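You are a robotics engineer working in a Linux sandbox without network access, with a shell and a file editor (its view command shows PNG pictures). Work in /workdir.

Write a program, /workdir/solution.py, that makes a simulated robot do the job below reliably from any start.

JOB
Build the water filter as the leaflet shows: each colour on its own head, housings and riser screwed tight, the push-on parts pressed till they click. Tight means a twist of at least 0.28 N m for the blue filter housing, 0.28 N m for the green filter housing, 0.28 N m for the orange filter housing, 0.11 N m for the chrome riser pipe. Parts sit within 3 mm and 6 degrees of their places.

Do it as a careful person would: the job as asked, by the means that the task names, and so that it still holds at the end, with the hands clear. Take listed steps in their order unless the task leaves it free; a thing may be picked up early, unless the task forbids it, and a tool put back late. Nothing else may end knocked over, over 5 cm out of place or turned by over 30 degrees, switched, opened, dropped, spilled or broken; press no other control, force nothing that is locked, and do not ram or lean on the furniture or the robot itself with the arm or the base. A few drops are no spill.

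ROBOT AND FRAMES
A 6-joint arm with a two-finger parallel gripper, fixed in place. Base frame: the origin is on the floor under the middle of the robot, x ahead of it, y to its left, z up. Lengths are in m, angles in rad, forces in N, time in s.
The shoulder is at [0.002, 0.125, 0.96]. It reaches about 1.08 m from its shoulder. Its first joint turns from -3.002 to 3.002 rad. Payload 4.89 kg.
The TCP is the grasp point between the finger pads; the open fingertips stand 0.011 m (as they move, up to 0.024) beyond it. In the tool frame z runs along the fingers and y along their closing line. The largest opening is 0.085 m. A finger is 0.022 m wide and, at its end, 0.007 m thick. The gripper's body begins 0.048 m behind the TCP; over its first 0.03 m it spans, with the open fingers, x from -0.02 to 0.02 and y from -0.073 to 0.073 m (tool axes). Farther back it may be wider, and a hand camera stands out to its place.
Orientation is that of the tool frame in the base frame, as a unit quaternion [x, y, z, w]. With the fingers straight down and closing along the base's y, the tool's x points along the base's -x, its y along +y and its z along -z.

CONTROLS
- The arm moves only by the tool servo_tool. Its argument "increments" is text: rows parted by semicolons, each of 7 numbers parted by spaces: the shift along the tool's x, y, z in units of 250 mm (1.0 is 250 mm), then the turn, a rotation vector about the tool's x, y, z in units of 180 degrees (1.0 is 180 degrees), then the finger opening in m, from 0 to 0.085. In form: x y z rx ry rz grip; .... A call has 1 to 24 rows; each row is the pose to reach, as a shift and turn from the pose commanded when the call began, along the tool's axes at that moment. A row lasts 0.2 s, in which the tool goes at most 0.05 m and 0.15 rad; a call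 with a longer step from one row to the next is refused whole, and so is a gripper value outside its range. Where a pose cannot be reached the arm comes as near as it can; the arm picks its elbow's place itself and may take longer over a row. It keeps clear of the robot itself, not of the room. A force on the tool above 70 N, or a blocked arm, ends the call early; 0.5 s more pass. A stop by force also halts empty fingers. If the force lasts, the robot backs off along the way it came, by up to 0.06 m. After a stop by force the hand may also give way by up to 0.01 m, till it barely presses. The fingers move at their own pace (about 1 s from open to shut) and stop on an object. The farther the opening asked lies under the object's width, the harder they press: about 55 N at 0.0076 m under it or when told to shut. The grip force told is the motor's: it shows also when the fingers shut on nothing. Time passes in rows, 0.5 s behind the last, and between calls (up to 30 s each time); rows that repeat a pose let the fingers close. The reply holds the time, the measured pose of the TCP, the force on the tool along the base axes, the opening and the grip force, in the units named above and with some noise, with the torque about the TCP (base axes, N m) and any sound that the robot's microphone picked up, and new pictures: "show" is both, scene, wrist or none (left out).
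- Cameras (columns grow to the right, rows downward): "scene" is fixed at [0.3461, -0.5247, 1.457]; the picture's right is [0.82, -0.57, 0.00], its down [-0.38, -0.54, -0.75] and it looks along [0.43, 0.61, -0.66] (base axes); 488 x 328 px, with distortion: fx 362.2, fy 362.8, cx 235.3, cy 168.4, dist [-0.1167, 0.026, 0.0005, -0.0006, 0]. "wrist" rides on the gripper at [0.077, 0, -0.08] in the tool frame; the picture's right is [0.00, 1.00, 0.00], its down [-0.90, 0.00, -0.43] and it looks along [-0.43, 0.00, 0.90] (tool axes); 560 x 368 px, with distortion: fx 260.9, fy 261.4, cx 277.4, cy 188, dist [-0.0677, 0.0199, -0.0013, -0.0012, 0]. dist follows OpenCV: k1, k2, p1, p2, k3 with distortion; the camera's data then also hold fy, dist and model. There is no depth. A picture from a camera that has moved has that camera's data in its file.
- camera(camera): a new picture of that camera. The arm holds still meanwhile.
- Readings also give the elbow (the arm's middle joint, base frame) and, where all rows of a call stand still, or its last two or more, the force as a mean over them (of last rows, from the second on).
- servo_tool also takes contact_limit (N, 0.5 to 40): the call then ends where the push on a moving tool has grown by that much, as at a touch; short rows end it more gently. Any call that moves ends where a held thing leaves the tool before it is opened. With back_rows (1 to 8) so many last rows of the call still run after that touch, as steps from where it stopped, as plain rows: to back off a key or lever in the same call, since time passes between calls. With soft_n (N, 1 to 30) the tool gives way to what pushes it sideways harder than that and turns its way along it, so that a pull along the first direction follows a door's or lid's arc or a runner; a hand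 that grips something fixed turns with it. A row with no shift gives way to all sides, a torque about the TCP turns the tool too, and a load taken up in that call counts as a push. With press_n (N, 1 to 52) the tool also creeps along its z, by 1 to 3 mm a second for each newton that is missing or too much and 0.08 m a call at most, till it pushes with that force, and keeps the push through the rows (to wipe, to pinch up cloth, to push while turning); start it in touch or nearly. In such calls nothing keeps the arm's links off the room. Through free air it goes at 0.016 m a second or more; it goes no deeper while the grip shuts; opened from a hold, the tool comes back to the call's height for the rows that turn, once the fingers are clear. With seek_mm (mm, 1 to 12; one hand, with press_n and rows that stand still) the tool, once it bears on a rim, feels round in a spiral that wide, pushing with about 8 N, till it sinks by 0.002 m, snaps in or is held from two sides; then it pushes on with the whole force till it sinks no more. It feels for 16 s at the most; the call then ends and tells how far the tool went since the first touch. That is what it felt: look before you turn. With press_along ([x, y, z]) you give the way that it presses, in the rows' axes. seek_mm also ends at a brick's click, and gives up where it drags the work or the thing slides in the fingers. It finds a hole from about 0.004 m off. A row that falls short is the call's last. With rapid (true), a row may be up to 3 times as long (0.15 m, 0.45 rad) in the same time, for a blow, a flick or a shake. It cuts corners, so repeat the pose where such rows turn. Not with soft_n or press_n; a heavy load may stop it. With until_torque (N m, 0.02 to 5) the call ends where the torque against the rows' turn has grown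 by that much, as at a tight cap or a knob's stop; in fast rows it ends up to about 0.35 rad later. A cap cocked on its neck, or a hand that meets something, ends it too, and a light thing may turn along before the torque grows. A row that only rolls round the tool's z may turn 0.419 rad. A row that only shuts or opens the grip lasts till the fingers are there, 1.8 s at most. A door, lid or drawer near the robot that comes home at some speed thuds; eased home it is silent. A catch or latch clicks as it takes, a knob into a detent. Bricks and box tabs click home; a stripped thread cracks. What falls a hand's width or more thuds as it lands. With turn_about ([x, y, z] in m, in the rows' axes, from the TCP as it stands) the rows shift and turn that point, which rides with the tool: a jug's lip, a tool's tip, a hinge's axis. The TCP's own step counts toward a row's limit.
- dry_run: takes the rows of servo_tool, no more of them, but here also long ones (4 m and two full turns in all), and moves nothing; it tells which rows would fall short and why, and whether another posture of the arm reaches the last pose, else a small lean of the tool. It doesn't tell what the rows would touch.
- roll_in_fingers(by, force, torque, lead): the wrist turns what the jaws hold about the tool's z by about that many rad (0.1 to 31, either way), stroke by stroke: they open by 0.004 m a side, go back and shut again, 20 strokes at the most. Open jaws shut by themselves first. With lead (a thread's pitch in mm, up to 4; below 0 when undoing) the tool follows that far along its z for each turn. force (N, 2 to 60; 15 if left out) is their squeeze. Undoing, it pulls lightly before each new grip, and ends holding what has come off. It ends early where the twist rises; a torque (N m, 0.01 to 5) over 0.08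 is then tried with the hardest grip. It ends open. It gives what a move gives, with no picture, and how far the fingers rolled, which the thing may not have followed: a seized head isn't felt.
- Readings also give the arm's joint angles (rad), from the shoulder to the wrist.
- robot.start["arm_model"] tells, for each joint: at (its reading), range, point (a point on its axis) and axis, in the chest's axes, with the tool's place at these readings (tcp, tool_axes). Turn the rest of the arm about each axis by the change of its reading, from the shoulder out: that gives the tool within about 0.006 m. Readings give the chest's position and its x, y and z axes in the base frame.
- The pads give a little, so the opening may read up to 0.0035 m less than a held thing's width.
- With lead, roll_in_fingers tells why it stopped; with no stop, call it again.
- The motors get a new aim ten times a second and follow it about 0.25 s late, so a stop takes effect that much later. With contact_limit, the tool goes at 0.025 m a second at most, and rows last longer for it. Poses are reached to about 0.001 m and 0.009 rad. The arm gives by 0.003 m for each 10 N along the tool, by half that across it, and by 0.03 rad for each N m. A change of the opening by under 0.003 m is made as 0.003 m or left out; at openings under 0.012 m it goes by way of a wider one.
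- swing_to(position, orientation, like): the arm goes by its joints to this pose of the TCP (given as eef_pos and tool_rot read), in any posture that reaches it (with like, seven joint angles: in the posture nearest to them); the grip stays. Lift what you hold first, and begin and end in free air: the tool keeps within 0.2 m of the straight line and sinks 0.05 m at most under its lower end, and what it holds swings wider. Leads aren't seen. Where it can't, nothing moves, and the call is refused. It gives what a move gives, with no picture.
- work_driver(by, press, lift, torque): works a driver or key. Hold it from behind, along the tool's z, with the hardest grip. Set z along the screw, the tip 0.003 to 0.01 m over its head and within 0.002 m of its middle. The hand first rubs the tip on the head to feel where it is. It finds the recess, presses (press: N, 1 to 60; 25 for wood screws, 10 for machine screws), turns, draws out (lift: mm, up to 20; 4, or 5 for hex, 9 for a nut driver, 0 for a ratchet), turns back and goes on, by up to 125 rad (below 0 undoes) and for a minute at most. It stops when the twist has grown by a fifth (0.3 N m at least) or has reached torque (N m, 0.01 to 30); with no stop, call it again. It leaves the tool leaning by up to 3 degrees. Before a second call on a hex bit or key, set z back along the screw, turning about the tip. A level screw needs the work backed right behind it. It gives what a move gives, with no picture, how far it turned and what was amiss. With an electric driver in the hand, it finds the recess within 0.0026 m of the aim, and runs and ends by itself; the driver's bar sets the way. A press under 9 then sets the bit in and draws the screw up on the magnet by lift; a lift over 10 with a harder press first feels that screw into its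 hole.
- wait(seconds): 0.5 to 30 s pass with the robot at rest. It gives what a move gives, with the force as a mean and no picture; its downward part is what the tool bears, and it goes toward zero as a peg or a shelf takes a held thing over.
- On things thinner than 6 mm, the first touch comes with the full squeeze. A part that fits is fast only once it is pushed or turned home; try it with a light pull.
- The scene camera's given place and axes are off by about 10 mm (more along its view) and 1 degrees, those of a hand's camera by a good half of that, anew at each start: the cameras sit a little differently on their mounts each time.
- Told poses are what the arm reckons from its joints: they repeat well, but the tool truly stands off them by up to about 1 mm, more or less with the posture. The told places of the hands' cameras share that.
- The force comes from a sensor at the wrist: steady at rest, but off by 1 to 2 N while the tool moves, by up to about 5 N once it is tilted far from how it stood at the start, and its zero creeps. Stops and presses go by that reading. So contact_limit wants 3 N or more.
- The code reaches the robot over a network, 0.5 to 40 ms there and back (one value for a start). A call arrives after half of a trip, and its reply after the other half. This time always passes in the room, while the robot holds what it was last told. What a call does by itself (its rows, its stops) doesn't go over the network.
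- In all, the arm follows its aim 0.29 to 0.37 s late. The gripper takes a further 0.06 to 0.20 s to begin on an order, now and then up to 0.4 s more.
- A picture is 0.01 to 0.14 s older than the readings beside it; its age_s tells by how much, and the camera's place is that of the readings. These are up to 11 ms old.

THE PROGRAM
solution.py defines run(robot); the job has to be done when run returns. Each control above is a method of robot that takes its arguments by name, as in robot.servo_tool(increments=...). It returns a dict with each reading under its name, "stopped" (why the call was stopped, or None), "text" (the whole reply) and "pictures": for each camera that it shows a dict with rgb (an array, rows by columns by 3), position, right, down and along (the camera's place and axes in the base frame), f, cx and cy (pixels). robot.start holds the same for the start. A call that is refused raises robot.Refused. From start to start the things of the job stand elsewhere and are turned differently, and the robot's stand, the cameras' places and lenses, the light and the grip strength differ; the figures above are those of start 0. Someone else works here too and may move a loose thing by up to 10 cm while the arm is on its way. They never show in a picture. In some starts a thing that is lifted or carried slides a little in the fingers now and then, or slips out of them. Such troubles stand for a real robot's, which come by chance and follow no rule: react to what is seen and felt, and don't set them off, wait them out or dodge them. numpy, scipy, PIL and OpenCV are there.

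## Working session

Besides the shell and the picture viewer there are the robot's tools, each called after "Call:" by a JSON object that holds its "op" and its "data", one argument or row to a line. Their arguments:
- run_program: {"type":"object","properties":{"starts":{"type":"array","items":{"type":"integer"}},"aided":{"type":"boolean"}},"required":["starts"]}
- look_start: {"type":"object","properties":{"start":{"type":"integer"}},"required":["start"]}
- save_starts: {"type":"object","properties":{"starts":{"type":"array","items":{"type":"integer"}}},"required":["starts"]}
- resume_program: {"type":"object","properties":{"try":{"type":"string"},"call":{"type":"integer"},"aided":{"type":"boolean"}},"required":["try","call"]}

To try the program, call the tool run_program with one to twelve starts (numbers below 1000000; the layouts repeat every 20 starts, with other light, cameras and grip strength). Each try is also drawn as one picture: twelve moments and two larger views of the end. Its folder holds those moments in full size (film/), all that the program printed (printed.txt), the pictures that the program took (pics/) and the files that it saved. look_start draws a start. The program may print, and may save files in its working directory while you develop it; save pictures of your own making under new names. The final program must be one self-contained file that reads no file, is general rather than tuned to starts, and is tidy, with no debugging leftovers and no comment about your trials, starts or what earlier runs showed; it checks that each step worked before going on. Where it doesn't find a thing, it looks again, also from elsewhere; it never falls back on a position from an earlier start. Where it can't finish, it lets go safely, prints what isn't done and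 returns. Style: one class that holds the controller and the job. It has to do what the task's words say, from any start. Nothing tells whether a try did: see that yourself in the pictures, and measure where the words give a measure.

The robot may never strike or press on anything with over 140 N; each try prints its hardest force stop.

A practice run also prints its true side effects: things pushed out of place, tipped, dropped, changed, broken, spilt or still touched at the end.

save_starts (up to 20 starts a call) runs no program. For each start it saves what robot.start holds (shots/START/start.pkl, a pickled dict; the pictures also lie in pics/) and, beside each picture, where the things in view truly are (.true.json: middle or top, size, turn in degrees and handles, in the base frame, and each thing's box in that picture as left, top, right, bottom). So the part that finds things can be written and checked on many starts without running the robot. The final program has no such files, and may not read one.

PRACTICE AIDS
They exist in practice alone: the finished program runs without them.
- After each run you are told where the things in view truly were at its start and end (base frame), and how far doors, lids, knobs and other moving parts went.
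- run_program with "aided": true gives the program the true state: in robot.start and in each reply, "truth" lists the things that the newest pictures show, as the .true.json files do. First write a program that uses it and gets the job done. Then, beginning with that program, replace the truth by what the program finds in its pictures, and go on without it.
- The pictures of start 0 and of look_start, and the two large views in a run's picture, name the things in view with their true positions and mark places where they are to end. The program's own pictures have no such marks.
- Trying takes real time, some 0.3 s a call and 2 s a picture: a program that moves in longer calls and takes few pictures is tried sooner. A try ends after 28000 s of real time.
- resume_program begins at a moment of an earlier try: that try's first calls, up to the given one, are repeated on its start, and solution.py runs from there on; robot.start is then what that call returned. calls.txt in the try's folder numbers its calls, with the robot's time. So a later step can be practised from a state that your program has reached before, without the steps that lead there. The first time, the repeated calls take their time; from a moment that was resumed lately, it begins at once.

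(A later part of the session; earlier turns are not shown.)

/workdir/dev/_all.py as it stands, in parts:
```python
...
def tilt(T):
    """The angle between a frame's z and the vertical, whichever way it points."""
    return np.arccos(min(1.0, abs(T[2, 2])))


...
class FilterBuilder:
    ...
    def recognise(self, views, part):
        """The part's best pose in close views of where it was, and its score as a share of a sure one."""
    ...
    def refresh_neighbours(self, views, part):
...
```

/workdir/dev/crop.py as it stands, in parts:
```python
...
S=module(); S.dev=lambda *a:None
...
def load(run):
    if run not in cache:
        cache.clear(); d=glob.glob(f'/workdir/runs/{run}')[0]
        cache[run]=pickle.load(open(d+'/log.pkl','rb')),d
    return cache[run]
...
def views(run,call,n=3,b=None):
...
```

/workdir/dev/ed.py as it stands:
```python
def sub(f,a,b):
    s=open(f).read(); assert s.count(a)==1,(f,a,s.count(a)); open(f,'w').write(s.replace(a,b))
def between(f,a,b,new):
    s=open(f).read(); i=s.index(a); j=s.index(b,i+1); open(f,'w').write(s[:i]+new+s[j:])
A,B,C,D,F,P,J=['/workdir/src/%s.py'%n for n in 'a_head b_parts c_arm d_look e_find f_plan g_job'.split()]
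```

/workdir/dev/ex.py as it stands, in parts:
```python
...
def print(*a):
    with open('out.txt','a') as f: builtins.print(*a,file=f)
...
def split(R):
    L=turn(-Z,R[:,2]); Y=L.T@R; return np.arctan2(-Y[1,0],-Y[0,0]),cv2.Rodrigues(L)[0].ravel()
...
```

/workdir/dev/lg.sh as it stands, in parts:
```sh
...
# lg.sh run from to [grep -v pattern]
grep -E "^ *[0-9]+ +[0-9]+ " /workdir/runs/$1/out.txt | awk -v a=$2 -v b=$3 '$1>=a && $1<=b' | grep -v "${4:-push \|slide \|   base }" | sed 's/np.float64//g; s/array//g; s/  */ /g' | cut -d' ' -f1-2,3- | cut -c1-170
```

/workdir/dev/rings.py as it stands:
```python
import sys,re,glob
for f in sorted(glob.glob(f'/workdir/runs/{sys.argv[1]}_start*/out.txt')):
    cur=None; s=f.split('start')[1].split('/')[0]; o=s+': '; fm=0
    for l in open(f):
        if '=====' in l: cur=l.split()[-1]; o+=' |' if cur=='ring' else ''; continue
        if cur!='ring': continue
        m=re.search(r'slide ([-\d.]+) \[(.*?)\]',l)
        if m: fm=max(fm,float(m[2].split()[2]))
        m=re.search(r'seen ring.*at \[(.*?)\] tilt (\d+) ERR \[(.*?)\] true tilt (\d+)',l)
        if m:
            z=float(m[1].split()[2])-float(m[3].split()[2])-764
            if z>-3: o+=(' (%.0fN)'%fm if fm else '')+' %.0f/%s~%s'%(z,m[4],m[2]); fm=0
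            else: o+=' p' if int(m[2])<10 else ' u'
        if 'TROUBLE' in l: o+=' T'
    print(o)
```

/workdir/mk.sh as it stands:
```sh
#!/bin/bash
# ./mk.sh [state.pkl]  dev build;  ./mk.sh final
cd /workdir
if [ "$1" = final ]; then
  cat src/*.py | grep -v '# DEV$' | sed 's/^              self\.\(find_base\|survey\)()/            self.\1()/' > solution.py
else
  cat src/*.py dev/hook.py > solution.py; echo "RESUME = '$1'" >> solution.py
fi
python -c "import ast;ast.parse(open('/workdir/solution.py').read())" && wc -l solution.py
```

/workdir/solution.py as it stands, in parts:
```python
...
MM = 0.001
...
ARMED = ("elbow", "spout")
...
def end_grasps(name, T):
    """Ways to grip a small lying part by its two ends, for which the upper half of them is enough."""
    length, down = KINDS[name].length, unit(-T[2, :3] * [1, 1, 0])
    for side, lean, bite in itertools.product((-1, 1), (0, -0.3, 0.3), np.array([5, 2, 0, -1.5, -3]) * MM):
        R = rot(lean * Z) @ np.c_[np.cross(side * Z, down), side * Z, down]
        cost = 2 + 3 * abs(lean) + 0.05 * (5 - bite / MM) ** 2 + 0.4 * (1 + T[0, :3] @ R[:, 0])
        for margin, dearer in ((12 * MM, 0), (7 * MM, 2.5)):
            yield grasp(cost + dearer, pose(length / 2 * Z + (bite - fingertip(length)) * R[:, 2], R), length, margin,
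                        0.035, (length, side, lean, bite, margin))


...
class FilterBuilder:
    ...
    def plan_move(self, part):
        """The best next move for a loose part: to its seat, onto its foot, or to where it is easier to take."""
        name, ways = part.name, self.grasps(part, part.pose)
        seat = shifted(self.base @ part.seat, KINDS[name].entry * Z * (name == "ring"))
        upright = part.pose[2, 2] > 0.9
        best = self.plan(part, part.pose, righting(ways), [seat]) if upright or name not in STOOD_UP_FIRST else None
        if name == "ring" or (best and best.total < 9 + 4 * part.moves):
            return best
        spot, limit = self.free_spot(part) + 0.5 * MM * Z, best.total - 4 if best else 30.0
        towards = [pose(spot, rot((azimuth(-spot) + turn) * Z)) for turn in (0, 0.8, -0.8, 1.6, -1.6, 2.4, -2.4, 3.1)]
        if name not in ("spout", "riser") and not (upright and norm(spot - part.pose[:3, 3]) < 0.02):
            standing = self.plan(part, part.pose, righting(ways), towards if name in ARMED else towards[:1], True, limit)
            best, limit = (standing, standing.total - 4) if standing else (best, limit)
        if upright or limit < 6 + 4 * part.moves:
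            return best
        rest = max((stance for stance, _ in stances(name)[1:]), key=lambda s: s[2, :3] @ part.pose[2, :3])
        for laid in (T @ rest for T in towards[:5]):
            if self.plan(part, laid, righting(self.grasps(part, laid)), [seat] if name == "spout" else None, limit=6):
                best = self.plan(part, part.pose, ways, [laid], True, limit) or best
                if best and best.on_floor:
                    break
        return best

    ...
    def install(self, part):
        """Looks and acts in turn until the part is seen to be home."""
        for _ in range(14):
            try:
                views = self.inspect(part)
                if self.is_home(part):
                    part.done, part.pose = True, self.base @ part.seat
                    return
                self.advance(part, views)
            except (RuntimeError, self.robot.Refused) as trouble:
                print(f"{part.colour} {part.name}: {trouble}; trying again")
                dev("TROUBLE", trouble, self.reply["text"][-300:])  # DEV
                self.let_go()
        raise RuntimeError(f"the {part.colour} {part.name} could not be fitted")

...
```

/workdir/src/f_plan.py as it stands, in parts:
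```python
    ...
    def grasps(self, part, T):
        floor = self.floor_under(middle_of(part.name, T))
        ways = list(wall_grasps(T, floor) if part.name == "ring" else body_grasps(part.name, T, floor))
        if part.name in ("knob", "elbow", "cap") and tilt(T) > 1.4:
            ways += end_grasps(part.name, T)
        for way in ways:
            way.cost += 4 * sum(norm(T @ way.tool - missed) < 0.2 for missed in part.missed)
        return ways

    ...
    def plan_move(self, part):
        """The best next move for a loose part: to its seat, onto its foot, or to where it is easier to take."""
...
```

```bash
cd /workdir; sed -i 's/and tilt(T) > 1.4:/and tilt(T) > 1.3:/' src/f_plan.py; cat > dev/t14.py <<'E'
import sys,re,time; sys.path.insert(0,'/workdir/dev')
from crop import *
for s in sys.argv[2:]:
    run=f'{sys.argv[1]}_start{s}'; L,d=load(run); c=[int(l.split()[0]) for l in open(d+'/out.txt') if 'seen elbow' in l][0]
    b,V=views(run,c,3); p=b.parts[1]
    for q in b.parts: q.missed=[]
    p.pose,su=b.recognise(V,p); b.refresh_neighbours(V,p); t=time.time(); w=b.plan_move(p)
    print(s,'sure %.1f tilt %.0f'%(su,np.degrees(S.tilt(p.pose))),w and ('%.1f'%w.total,np.round(w.family[:6],4),w.on_floor,'goal tilt %.0f'%np.degrees(S.tilt(w.goal))),'%.0fs'%(time.time()-t),flush=True)
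E
(python dev/t14.py 027 0 2 5 7 9 11 > v/a.txt 2>&1 & python dev/t14.py 027 1 4 6 8 12 > v/b.txt 2>&1; wait); cat v/a.txt v/b.txt; grep -h "grip 0\|plan" runs/027_start{0,1,2,4,5,6,7,9,11,12}/out.txt | awk '$1<330' | grep -A1 "0.019 \|0.0345" | sed 's/np.float64//g; s/array//g; s/  */ /g' | cut -c1-110 | grep -v "^--" | head -70
```

```text
0 sure 2.4 tilt 90 ('4.5', array([ 0.0345, 45.    ,  0.0225,  0.0055,  0.006 ,  0.012 ]), False, 'goal tilt 0') 2s
2 sure 2.5 tilt 90 ('8.1', array([ 0.03 , -1.   ,  0.   , -0.003,  0.012]), True, 'goal tilt 90') 2s
5 sure 2.7 tilt 90 ('4.4', array([ 0.019, 90.   ,  0.004,  0.   ,  0.004,  0.012]), True, 'goal tilt 90') 7s
7 sure 2.4 tilt 90 ('4.1', array([ 0.019, 90.   ,  0.004,  0.   ,  0.004,  0.012]), True, 'goal tilt 90') 6s
9 sure 2.5 tilt 90 ('8.1', array([  0.0345, -30.    ,   0.0225,  -0.0055,   0.0025,   0.012 ]), False, 'goal tilt 0') 3s
11 sure 2.8 tilt 90 ('4.1', array([0.03 , 1.   , 0.3  , 0.002, 0.012]), True, 'goal tilt 90') 2s
1 sure 2.2 tilt 90 ('8.1', array([ 0.03 , -1.   ,  0.   , -0.003,  0.012]), True, 'goal tilt 90') 2s
4 sure 3.4 tilt 88 ('6.5', array([ 0.019 , 90.    ,  0.004 ,  0.    ,  0.0031,  0.012 ]), True, 'goal tilt 90') 9s
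6 sure 2.5 tilt 88 ('10.0', array([  0.0345, 105.    ,   0.0225,  -0.0055,   0.0025,   0.012 ]), True, 'goal tilt 90') 4s
8 sure 3.9 tilt 88 ('5.7', array([ 0.03  ,  1.    ,  0.    , -0.0015,  0.012 ]), True, 'goal tilt 90') 1s
12 sure 2.3 tilt 89 ('2.7', array([ 0.03 , -1.   ,  0.   ,  0.005,  0.012]), True, 'goal tilt 90') 9s
 126 275 plan ((4.4), ([ 0.0345, 45. , 0.0225, 0.0055, 0.006 , 0.012 , 1.7419]), False)
 185 415 plan ((9.4), ([ 0.019 , 90. , 0.004 , 0. , 0.0025, 0.012 , 7.7208]), True)
 197 441 grip 0.0153 0.019 [0.1 0.6 7.4]
 205 483 plan ((11.6), ([ 0.019 , 90. , 0.004 , 0. , 0.0026, 0.007 , 7.7465]), True)
 217 511 grip 0.0183 0.019 [ 0.4 -0.4 0.4]
 233 543 plan ((4.7), ([ 0.0345, 60. , 0.0225, 0. , 0.0032, 0.012 , 1.6836]), False)
 245 560 grip 0.0348 0.0345 [0. 0.3 0.6]
 313 673 plan ((3.7), ([-0.1534, -1. , 0. ]), False)
 126 280 plan ((23.7), ([ 0.0345, 75. , 0.0225, 0.0055, 0.0046, 0.007 , 1.6501]), True)
 135 311 grip 0.0348 0.0345 [-1.4 -6.4 18.7]
 152 354 plan ((0.2), ([0.019 , 0. , 0.02 , 0. , 0.01 , 0.012 , 3.4034]), False)
 164 369 grip 0.0189 0.019 [-0.1 0.1 0.5]
 230 480 plan ((10.1), ([-0.0858, -1. , 0. ]), False)
 125 289 plan ((20.7), ([ 0.019 , 90. , 0.004 , 0. , 0.004 , 0.012 , 1.6695]), True)
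 134 324 grip 0.0183 0.019 [ 3.3 -3.9 12. ]
 150 360 plan ((5.4), ([ 0.0345, 60. , 0.0225, 0. , 0.0023, 0.012 , 1.7045]), False)
 162 379 grip 0.0308 0.0345 [-1.1 -0.2 2.9]
 170 396 plan ((6.1), ([ 0.0345, 60. , 0.0225, 0. , 0.002 , 0.012 , 1.6888]), False)
 182 413 grip 0.0349 0.0345 [-0.3 0.5 0.9]
 249 525 plan ((11.2), ([ 1.537, -1. , 0. ]), False)
 127 309 plan ((6.8), ([ 0.019 , 90. , 0.004 , 0. , 0.0029, 0.012 , 7.7092]), True)
 139 335 grip 0.0184 0.019 [-0. 0.1 0.4]
 155 375 plan ((4.6), ([ 0.0345, 60. , 0.0225, 0. , 0.0033, 0.012 , 1.7058]), False)
 167 394 grip 0.0347 0.0345 [0.6 0.3 0.1]
 230 499 plan ((6.9), ([0.0203, 1. , 0. ]), False)
 130 312 plan ((4.4), ([ 0.019 , 90. , 0.004 , 0. , 0.004 , 0.012 , 1.6979]), True)
 142 335 grip 0.0188 0.019 [ 0. -0. 0.4]
 157 386 plan ((6.3), ([ 0.0345, 60. , 0.0225, 0. , 0.0018, 0.012 , 1.7072]), False)
 169 404 grip 0.0348 0.0345 [0.8 0.7 0.5]
 235 510 plan ((6.2), ([0.0405, 1. , 0. ]), False)
 118 260 plan ((7.3), ([ 0.0345, 120. , 0.0225, -0.0055, 0.0025, 0.012 , 1.6899]), True)
 131 282 grip 0.0344 0.0345 [0.6 0.9 0.3]
 145 318 plan ((3.9), ([ 0.0345, 45. , 0.0225, 0.0055, 0.0056, 0.012 , 1.6559]), False)
 157 334 grip 0.0344 0.0345 [-0.1 0.1 1.1]
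 222 442 plan ((4.6), ([0.0613, 1. , 0. ]), False)
 124 287 plan ((4.1), ([ 0.019 , 90. , 0.004 , 0. , 0.004 , 0.012 , 1.6795]), True)
 134 307 grip 0.0188 0.019 [-0.3 0. 1.2]
 148 341 plan ((4.7), ([ 0.0345, 45. , 0.0225, 0.0055, 0.0038, 0.012 , 1.6511]), False)
 160 356 grip 0.0348 0.0345 [ 0.2 -0.1 0.9]
 228 471 plan ((5.9), ([-0.0122, -1. , 0. ]), False)
 157 340 plan ((8.3), ([ 0.0345, -30. , 0.0225, -0.0055, 0.0025, 0.012 , 4.7952]), False)
 169 360 grip 0.0348 0.0345 [ 0. -0.3 -0. ]
 217 445 grip 0.0187 0.019 [-0.2 0.5 -0. ]
 237 474 grip 0.0187 0.019 [0.6 2.2 0.2]
 258 506 grip 0.0187 0.019 [ 0.9 3.6 -0. ]
 280 538 grip 0.0187 0.019 [ 0.3 2.5 -0.6]
 303 572 grip 0.0187 0.019 [1. 3.5 0.1]
 326 606 grip 0.0185 0.019 [-0.8 2.2 0.1]
 71 182 plan ((0.5), ([0.0236, 0. , 0.013 , 0. , 0.006 , 0.012 , 0. ]), False)
 126 285 plan ((9.7), ([ 0.0345, 120. , 0.0225, -0.0055, 0.0025, 0.007 , 1.7076]), True)
 139 309 grip 0.0344 0.0345 [-0.1 -1.1 -0.6]
 156 344 plan ((5.0), ([ 0.0345, 45. , 0.0225, 0.0055, 0.0035, 0.012 , 1.6893]), False)
 165 357 grip 0.0349 0.0345 [ 0.1 -0.6 0.4]
 226 462 plan ((10.0), ([ 1.4164, -1. , 0. ]), False)
 149 334 plan ((3.4), ([ 0.0345, 75. , 0.0225, 0.0055, 0.0063, 0.012 , 1.436 ]), True)
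 157 356 grip 0.0343 0.0345 [ 0.1 -0.1 0.4]
 174 393 plan ((4.5), ([ 0.0345, 45. , 0.0225, 0.0055, 0.0042, 0.012 , 1.6473]), False)
 186 408 grip 0.0343 0.0345 [ 0.2 -0.5 0.5]
 273 546 plan ((7.9), ([ 0.0273, -1. , 0. ]), False)
```

```bash
cd /workdir; python - <<'E'
import sys; sys.path.insert(0,'dev')
from ed import *
sub(B,"cost = 2 + 3 * abs(lean) + 0.05 * (5 - bite / MM) ** 2","cost = 1 + 3 * abs(lean) + 0.04 * (5 - bite / MM) ** 2")
sub(P,"best.total < 9 + 4 * part.moves","best.total < 7 + 4 * part.moves")
sub(P,"best.total - 4 if best else 30.0","best.total - 2 if best else 30.0")
sub(P,"if upright or limit < 6 + 4 * part.moves:","if upright or limit < 3 + 5 * part.moves:")
sub(P,"[seat] if name == \"spout\" else None, limit=6)","[seat] if name == \"spout\" else None, limit=6.5)")
sub(J,"for _ in range(14):\n            try:","for _ in range(12):\n            try:")
E
./mk.sh; python -m pyflakes solution.py 2>&1 | head; python dev/t14.py 027 9 6
```

```text
1835 solution.py
python3.13: No module named pyflakes
9 sure 2.5 tilt 90 ('3.6', array([ 0.019, 90.   ,  0.004,  0.   ,  0.004,  0.012]), True, 'goal tilt 90') 6s
6 sure 2.5 tilt 88 ('10.0', array([  0.0345, 105.    ,   0.0225,  -0.0055,   0.0025,   0.012 ]), True, 'goal tilt 90') 3s
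```

```bash
cd /workdir; ls; wc -l src/*.py solution.py; cat mk.sh; df -h . | tail -1
```

```text
dev
mk.sh
old
pics
runs
shots
solution.py
src
start0
v
   359 src/a_head.py
   239 src/b_parts.py
   254 src/c_arm.py
   178 src/d_look.py
   279 src/e_find.py
   104 src/f_plan.py
   372 src/g_job.py
  1835 solution.py
  3620 total
#!/bin/bash
# ./mk.sh [state.pkl]  dev build;  ./mk.sh final
cd /workdir
if [ "$1" = final ]; then
  cat src/*.py | grep -v '# DEV$' | sed 's/^              self\.\(find_base\|survey\)()/            self.\1()/' > solution.py
else
  cat src/*.py dev/hook.py > solution.py; echo "RESUME = '$1'" >> solution.py
fi
python -c "import ast;ast.parse(open('/workdir/solution.py').read())" && wc -l solution.py
/dev/vda        252G  4.6G   77G   6% /
```

```bash
cd /workdir; cat src/g_job.py
```

```text
    # ------------------------------------------------------------------------------- handling
    def take(self, part, way, views):
        """Grips a part, after a last look to see that it is still there."""
        self.grip = way.opening
        self.travel(part.pose @ way.tool @ pose(-way.standoff * Z))
        view, blockers = self.snap(), self.blockers(part)
        shows = [self.likeness([v], part.name, part.colour, part.pose, blockers) for v in (view, *views)]
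        dev("  last look", np.round(shows, 2))  # DEV
        if shows[0] < 0.3 * np.median(shows[1:]) and in_sight(view, middle_of(part.name, part.pose)[None], blockers)[0]:
            raise RuntimeError("it is no longer where it was")
        part.missed.append(part.pose @ way.tool)
        self.reach(part.pose @ way.tool @ pose(-0.014 * Z))
        zero = self.still_force()
        self.reach(part.pose @ way.tool)
        self.taken_from, self.in_hand = part.pose, inv(self.tool) @ part.pose
        width = self.set_grip(0)
        dev("  grip", width, way.width, np.round(self.reply["force"] - zero, 1))  # DEV
        if not -3.5 * MM < width - way.width < 1.8 * MM:
            raise RuntimeError("the fingers did not close on it as they should")
        self.held, self.way = part, way
        return zero

    def lift(self, zero):
        """Lifts the held part clear; if more comes with it, it is set back."""
        start = self.tool
        if self.follow([shifted(start, 0.022 * Z)], contact_limit=12) or (self.reply["force"] - zero)[2] < -3.5:
            self.follow([start], contact_limit=12)
            raise RuntimeError("it is caught on something")
        dev("  lifted", np.round(self.reply["force"] - zero, 1))  # DEV

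    def release(self):
        part, self.held = self.held, None
        part.pose = self.tool @ self.in_hand
        if norm(part.pose - self.taken_from) > 0.05:
            part.missed = []
        self.set_grip(self.way.opening)
        self.follow([self.tool @ pose(-self.way.standoff * Z)], step=0.012)

    def lay_down(self, goal):
        self.travel(shifted(goal @ inv(self.in_hand), 0.025 * Z))
        self.check_grasp(self.snap())
        self.reach(shifted(goal @ inv(self.in_hand), 0.012 * Z))
        self.follow([shifted(self.tool, -0.016 * Z)], contact_limit=3.5)
        self.release()

    def let_go(self):
        """Frees the hand after a setback: what it holds goes back to where it came from."""
        try:
            if self.held is not None and norm(self.tool @ self.in_hand - self.taken_from) > 0.02:
                self.follow([shifted(self.tool, 0.022 * Z)], contact_limit=12)
                self.lay_down(self.taken_from)
        except RuntimeError as trouble:
            print(f"putting it back failed: {trouble}")
        if self.held is not None:
            self.release()
        elif self.tool[2, 3] < self.table + 0.2:
            self.set_grip(max(self.grip, self.reply["opening"] + 0.008))
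            self.follow([self.tool @ pose(-0.03 * Z)], contact_limit=10)

    def check_grasp(self, view):
        """Measures how the held part sits in the fingers, which it may have slid in."""
        part, shape = self.held, KINDS[self.held.name]
        pads = pose((fingertip(self.way.width) - 6 * MM) * Z)
        tilts = (0.2, 0.1, 0.02) if part.name == "ring" else (0.004, 0.03, 0.004)
        spread = (1.5 * MM, 1.5 * MM, 1.5 * MM, *tilts, 0.05 if part.name in ARMED else 1e-4)
        blockers = self.blockers(*self.parts)

        def model(y):
            return view.tool @ pads @ nudge(y) @ inv(pads) @ self.in_hand @ pose(R=rot(y[6] * Z)), self.correction

        def attempt(shift, pitch):
            x, found = fit([view], model, [shift[0], 0, shift[2], 0, pitch, 0, 0], spread, (8, 5, 3, 2, 1.5),
                           blockers, shape.edges)
            return found * self.likeness([view], part.name, part.colour, model(x)[0]), x

        down = -view.tool[2, :3]
        score, x = attempt(0 * down, 0.0)
        dev("   in hand %.2f" % score, np.round(x * 1000, 1))  # DEV
        for slide, pitch in itertools.product((0, 5 * MM), (0, 0.12, -0.12)):
            score, x = max((score, x), (lambda s, y: (s / 1.3, y))(*attempt(slide * down, pitch)), key=lambda a: a[0])
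        if score > 0.05:
            self.in_hand = inv(view.tool) @ model(x)[0]
        dev("   in hand %.2f" % score, np.round(x * 1000, 1), off(self, part, view.tool @ self.in_hand))  # DEV

    def hover(self, goal, height, aside=(0, 0, 0)):
        """Holds the part this high over its goal on the base, by what the camera sees of both."""
        def target():
            return shifted(self.base @ goal @ inv(self.in_hand), height * Z + aside)

        self.reach(target())
        view = self.snap()
        self.check_grasp(view)
        while not self.check_base([view]):
            self.travel(target())
            view = self.snap()
        self.reach(target())

    def height_over_seat(self):
        return (inv(self.base @ self.held.seat) @ self.tool @ self.in_hand)[2, 3]

    def push(self, zero, limit):
        """Presses the held part down, giving way sideways, until it clicks or the push reaches the limit.

        Returns how high it then is above its seat.
        """
        self.clicked = False
        for _ in range(32):
            force = self.bear(zero, 1.8 * MM)
            height = self.height_over_seat()
            dev("      push %.1f" % (height / MM), np.round(force, 1), "CLICK" * self.clicked)  # DEV
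            on_top = height > KINDS[self.held.name].entry - 1.5 * MM
            if self.clicked or height < -4 * MM or force[2] > (min(limit, 22) if on_top else limit):
                break
        self.relax(zero)
        return height

    def press_home(self, zero):
        """Presses a push-on part till it clicks; one that is down without a click has to bear a pull."""
        height = self.push(zero, 52)
        self.held.fast = self.clicked
        if not self.clicked and abs(height) < 2.5 * MM:
            self.held.fast = min(self.bear(zero, -MM)[2] for _ in range(3)) < -3.5
            self.relax(zero)
        return self.held.fast

    def set_on(self, part, goal):
        """Brings the held part onto its peg or thread, feeling round if it doesn't go on at once.

        A part with an arm is only set on, since its aim has to be checked while it can still be turned.
        """
        entry = KINDS[part.name].entry
        self.travel(shifted(self.base @ goal @ inv(self.in_hand), (entry + 0.04) * Z))
        if not self.check_base([self.snap()]):
            self.travel(shifted(self.base @ goal @ inv(self.in_hand), (entry + 0.04) * Z))
        if part.name == "ring":
            return self.hang_ring(goal)
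        if part.name == "housing":
            self.hover(goal, entry + 8 * MM)
            entry = 12 * MM
        for aside in (np.zeros(3), np.zeros(3), *2.5 * MM * circle(4)):
            self.hover(goal, entry + 6 * MM, aside)
            zero = self.still_force()
            self.follow([shifted(self.tool, -7 * MM * Z)], contact_limit=4)
            if part.name in SOCKETED:
                seated = self.press_home(zero)
            else:
                seated = -4 * MM < self.push(zero, 7 if part.name in THREADS else 4.5) < entry - 2.5 * MM
                part.fast = self.clicked
            if seated:
                return self.release()
            if self.height_over_seat() < -4 * MM:
                raise RuntimeError("it is not in the fingers as it should be")
            self.follow([shifted(self.base @ goal @ inv(self.in_hand), (entry + 6 * MM) * Z)], step=5 * MM)
        raise RuntimeError("it does not go onto its seat")

    def carry(self, part, views):
        """Takes a loose part to its seat, or first lays it down where it is easier to take."""
        way = self.plan_move(part)
        dev("  plan", way and (round(way.total, 1), np.round(way.family, 4), way.on_floor))  # DEV
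        if way is None:
            raise RuntimeError("there is no way to grip it")
        part.fast = False
        self.lift(self.take(part, way, views))
        if way.on_floor:
            part.moves += 1
            self.lay_down(way.goal)
        else:
            self.set_on(part, pose(part.seat[:3, 3], (inv(self.base) @ way.goal)[:3, :3]))

    def press_in_place(self, part, views):
        """Grips a push-on part that is on its peg, turns it to face the front and presses it home."""
        way = self.plan(part, part.pose, righting(self.grasps(part, part.pose)))
        if way is None:
            raise RuntimeError("there is no way to grip it")
        turned = self.misplacement(part)[3]
        zero = self.take(part, way, views)
        self.relax(zero)
        if part.name in ARMED:
            now = self.tool @ self.in_hand
            aimed = pose(now[:3, 3], rot(-azimuth((inv(self.base) @ now)[:3, 0]) * Z) @ now[:3, :3])
            self.follow([aimed @ inv(self.in_hand)], step=MM, turn=0.03, contact_limit=12)
        if not part.fast and turned < 0.1 and not self.press_home(zero):
            self.lift(zero)
            return self.set_on(part, pose(part.seat[:3, 3], (inv(self.base) @ self.tool @ self.in_hand)[:3, :3]))
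        self.release()

    def screw(self, part, views):
        """Grips a part that rests on its thread from straight above and screws it tight."""
        squeeze, twist, lead, bite = THREADS[part.name]
        shape = KINDS[part.name]
        width = shape.holds[0].width
        part.pose = shifted(self.base @ part.seat, (part.pose[2, 3] - (self.base @ part.seat)[2, 3]) * Z)
        ways = [grasp(abs(turn), pose((shape.length - bite + fingertip(width)) * Z, hanging(np.pi / 2 + turn)),
                      width, 10 * MM, bite + 0.025, turn) for turn in np.linspace(-1.5, 1.5, 7)]
        way = self.plan(part, part.pose, ways)
        if way is None:
            raise RuntimeError("there is no way to grip it")
        zero = self.take(part, way, views)
        self.push(zero, 4)
        self.held = None
        for _ in range(5):
            self.reply = self.robot.roll_in_fingers(by=12.0, force=squeeze, torque=twist, lead=lead)
            dev("  roll", self.reply.get("fingers rolled"), self.reply["stopped"], self.reply.get("heard"))  # DEV
            part.fast = "rose to the torque" in self.reply["text"]
            if part.fast:
                break
        part.pose = self.base @ part.seat
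        self.set_grip(max(way.opening, self.reply["opening"]))
        self.follow([shifted(self.tool, way.standoff * Z)], step=0.012)

    # ------------------------------------------------------------------------------ the rings
    def unseat_ring(self, ring):
        """Tips a ring off its post, so that one side of its cord stands free over the post's top."""
        ahead = self.trays.get("fittings", self.base)[:3, 1]
        centre = np.r_[middle_of("ring", ring.pose)[:2], self.table + POST_TOP - 3 * MM]
        tool = pose(centre + (fingertip(0.054) - 7 * MM) * Z, hanging(azimuth(ahead)))
        self.grip = 0.063
        self.travel(shifted(tool, 0.035 * Z))
        if self.likeness([self.snap()], "ring", "black", ring.pose) < 0.25:
            raise RuntimeError("it is no longer where it was")
        self.reach(shifted(tool, 0.015 * Z))
        self.reach(tool)
        self.set_grip(0.050)
        for back, up, pitch in ((0, 3.3 * MM, 0.157), (11 * MM, 3 * MM, 0.244)):
            goal = pose(centre - back * ahead + up * Z, rot(pitch * np.cross(ahead, Z))) @ shifted(tool, -centre)
            for _ in range(3):
                if not self.follow([goal], step=2 * MM, turn=0.04):
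                    break
        self.set_grip(0.064)
        self.follow([shifted(self.tool, 0.04 * Z)])
        ring.pose = pose(centre - 11 * MM * ahead, rot(0.43 * np.cross(ahead, Z))) @ pose(-CORD * Z)

    def hang_ring(self, goal):
        """Lets the pinched ring drop over its head from as low as the inner finger allows."""
        ring, entry = self.held, KINDS["ring"].entry
        self.hover(goal, entry + 0.012)
        tips = apply(inv(self.base @ ring.seat) @ self.tool, hand_balls(0.012)[:, :3])
        lowest = tips[norm(tips[:, :2], axis=1) < 23 * MM, 2].min()
        self.reach(shifted(self.tool, (HEAD_TOP * MM + 0.9 * MM - lowest) * Z))
        self.held = None
        self.set_grip(0.012)
        self.follow([shifted(self.tool, 0.03 * Z)], step=0.012)
        ring.pose = shifted(self.base @ ring.seat, 9 * MM * Z)

    def slide_ring(self, ring):
        """Takes a ring that hangs askew on its head by its flanks, levels it and slides it down."""
        centre, normal, seat = middle_of("ring", ring.pose), ring.pose[:3, 2], self.base @ ring.seat
        ahead = azimuth(self.base[:3, 1])
        level = hanging(ahead + (wrap(2 * (azimuth(normal) - ahead)) / 2 if tilt(ring.pose) > 0.03 else 0))
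        askew, tip = swing(Z, normal), fingertip(0.054)

        def holding(point, share):
            R = rot(share * askew) @ level
            return pose(point - (tip - 2.8 * MM) * R[:, 2], R)

        self.grip = 0.064
        self.travel(holding(centre, 1) @ pose(-0.03 * Z))
        if not self.check_base([self.snap()]):
            ring.pose = self.base @ inv(seat @ inv(ring.seat)) @ ring.pose
            return
        zero = self.still_force()
        self.reach(holding(centre, 1))
        self.set_grip(0.046)
        # Only near the top of the head's flank can the ring be tipped level without wedging.
        free = np.r_[seat[:2, 3], max(centre[2], seat[2, 3] + 11 * MM)]
        self.follow([holding(free, share) for share in (1, -0.25, 0)], step=2 * MM, turn=0.04)
        for _ in range(20):
            force = self.bear(zero, 1.8 * MM)
            dev("      slide %.1f" % ((self.tool[2, 3] - tip - seat[2, 3]) / MM), np.round(force, 1))  # DEV
            if force[2] > (8 if self.tool[2, 3] - tip - seat[2, 3] < 1.8 * MM else 30):
                break
        self.relax(zero)
        self.set_grip(0.064)
        self.follow([shifted(self.tool, 0.035 * Z)], step=0.012)
        ring.pose, ring.fast = seat, False

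    def tamp_ring(self, ring):
        """Presses a ring that is nearly down flat with the fingertips, at its high side and then crosswise."""
        ahead = azimuth(self.base[:3, 1])
        turn = wrap(2 * (azimuth(ring.pose[:3, 2]) - ahead) + np.pi) / 2
        self.grip = 0.0475
        for yaw in ahead + np.array([turn, turn - np.copysign(np.pi / 2, turn)]):
            def tips_at(height):
                return pose((self.base @ ring.seat)[:3, 3] + (fingertip(self.grip) + height) * Z, hanging(yaw))

            self.travel(tips_at(0.035))
            ring.pose = self.base @ ring.seat
            if not self.check_base([self.snap()]):
                ring.pose = self.base @ ring.seat
                return
            self.reach(tips_at(0.017))
            zero = self.still_force()
            self.follow([tips_at(0.01)], contact_limit=4)
            for _ in range(10):
                force = self.bear(zero, 1.8 * MM)
                dev("      slide tamp %.1f" % ((self.tool[2, 3] - tips_at(0)[2, 3]) / MM), np.round(force, 1))  # DEV
                if force[2] > 9:
                    break
            self.follow([shifted(self.tool, 0.028 * Z)], step=0.012)
        ring.fast = True

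    def on_post(self, ring):
        if "fittings" not in self.trays:
            return tilt(ring.pose) < 0.2 and 0.012 < ring.pose[2, 3] - self.table < 0.025
        centre = apply(inv(self.trays["fittings"]), middle_of("ring", ring.pose))
        top = centre[2] + RING_RADIUS * np.sin(tilt(ring.pose))
        return norm(POSTS[:, :2] - centre[:2], axis=1).min() < 0.012 and top < POST_TOP + 3.5 * MM

    # -------------------------------------------------------------------------------- the job
    def misplacement(self, part):
        """How far a part is beside and above its seat, how it is tilted, and how its arm is turned."""
        T = inv(self.base @ part.seat) @ part.pose
        return (norm(T[:2, 3]), T[2, 3], np.arccos(np.clip(T[2, 2], -1, 1)),
                abs(azimuth(T[:3, 0])) if part.name in ARMED else 0.0)

    def is_home(self, part):
        beside, above, askew, turned = self.misplacement(part)
        dev("  offset", np.round([beside / MM, above / MM, np.degrees(askew), np.degrees(turned)], 1), part.fast)  # DEV
        return part.fast and max(beside, above) < 2.7 * MM and max(askew, turned) < np.radians(5.3)

    def advance(self, part, views):
        """Does whatever the part's present state calls for."""
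        beside, above, askew, _ = self.misplacement(part)
        if part.name == "ring":
            if beside < 6 * MM and above < 0.015:
                return self.tamp_ring(part) if above < 5 * MM and askew < 0.14 else self.slide_ring(part)
            if self.on_post(part):
                return self.unseat_ring(part)
        elif beside < 4 * MM and above < min(KINDS[part.name].entry, 0.012) and askew < 0.15:
            return self.screw(part, views) if part.name in THREADS else self.press_in_place(part, views)
        return self.carry(part, views)

    def install(self, part):
        """Looks and acts in turn until the part is seen to be home."""
        for _ in range(12):
            try:
                views = self.inspect(part)
                if self.is_home(part):
                    part.done, part.pose = True, self.base @ part.seat
                    return
                self.advance(part, views)
            except (RuntimeError, self.robot.Refused) as trouble:
                print(f"{part.colour} {part.name}: {trouble}; trying again")
                dev("TROUBLE", trouble, self.reply["text"][-300:])  # DEV
                self.let_go()
        raise RuntimeError(f"the {part.colour} {part.name} could not be fitted")

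    def withdraw(self):
        self.let_go()
        self.grip = 0.085
        self.travel(pose(self.base[:3, 3] - 0.2 * self.base[:3, 1] + 0.3 * Z, hanging(azimuth(self.base[:3, 1]))))

    def build(self):
        try:
            if self.base is None:  # DEV
              self.find_base()
              self.survey()
            for part in self.parts:
                if part.done: continue  # DEV
                mark(self, part)  # DEV
                self.install(part)
        except (RuntimeError, LookupError) as trouble:
            print(f"stopping: {trouble}")
        if self.base is not None:
            self.withdraw()
        undone = [f"{p.colour} {p.name}" for p in self.parts if not p.done]
        print("not done: " + ", ".join(undone) if undone else "the filter is built")


def run(robot):
    FilterBuilder(robot).build()
```

```bash
cd /workdir; ./mk.sh; tail -3 solution.py
```

```text
1835 solution.py
    finally:
        dev('end'); _pk.dump(p.log, open('log.pkl', 'wb'))
RESUME = ''
```

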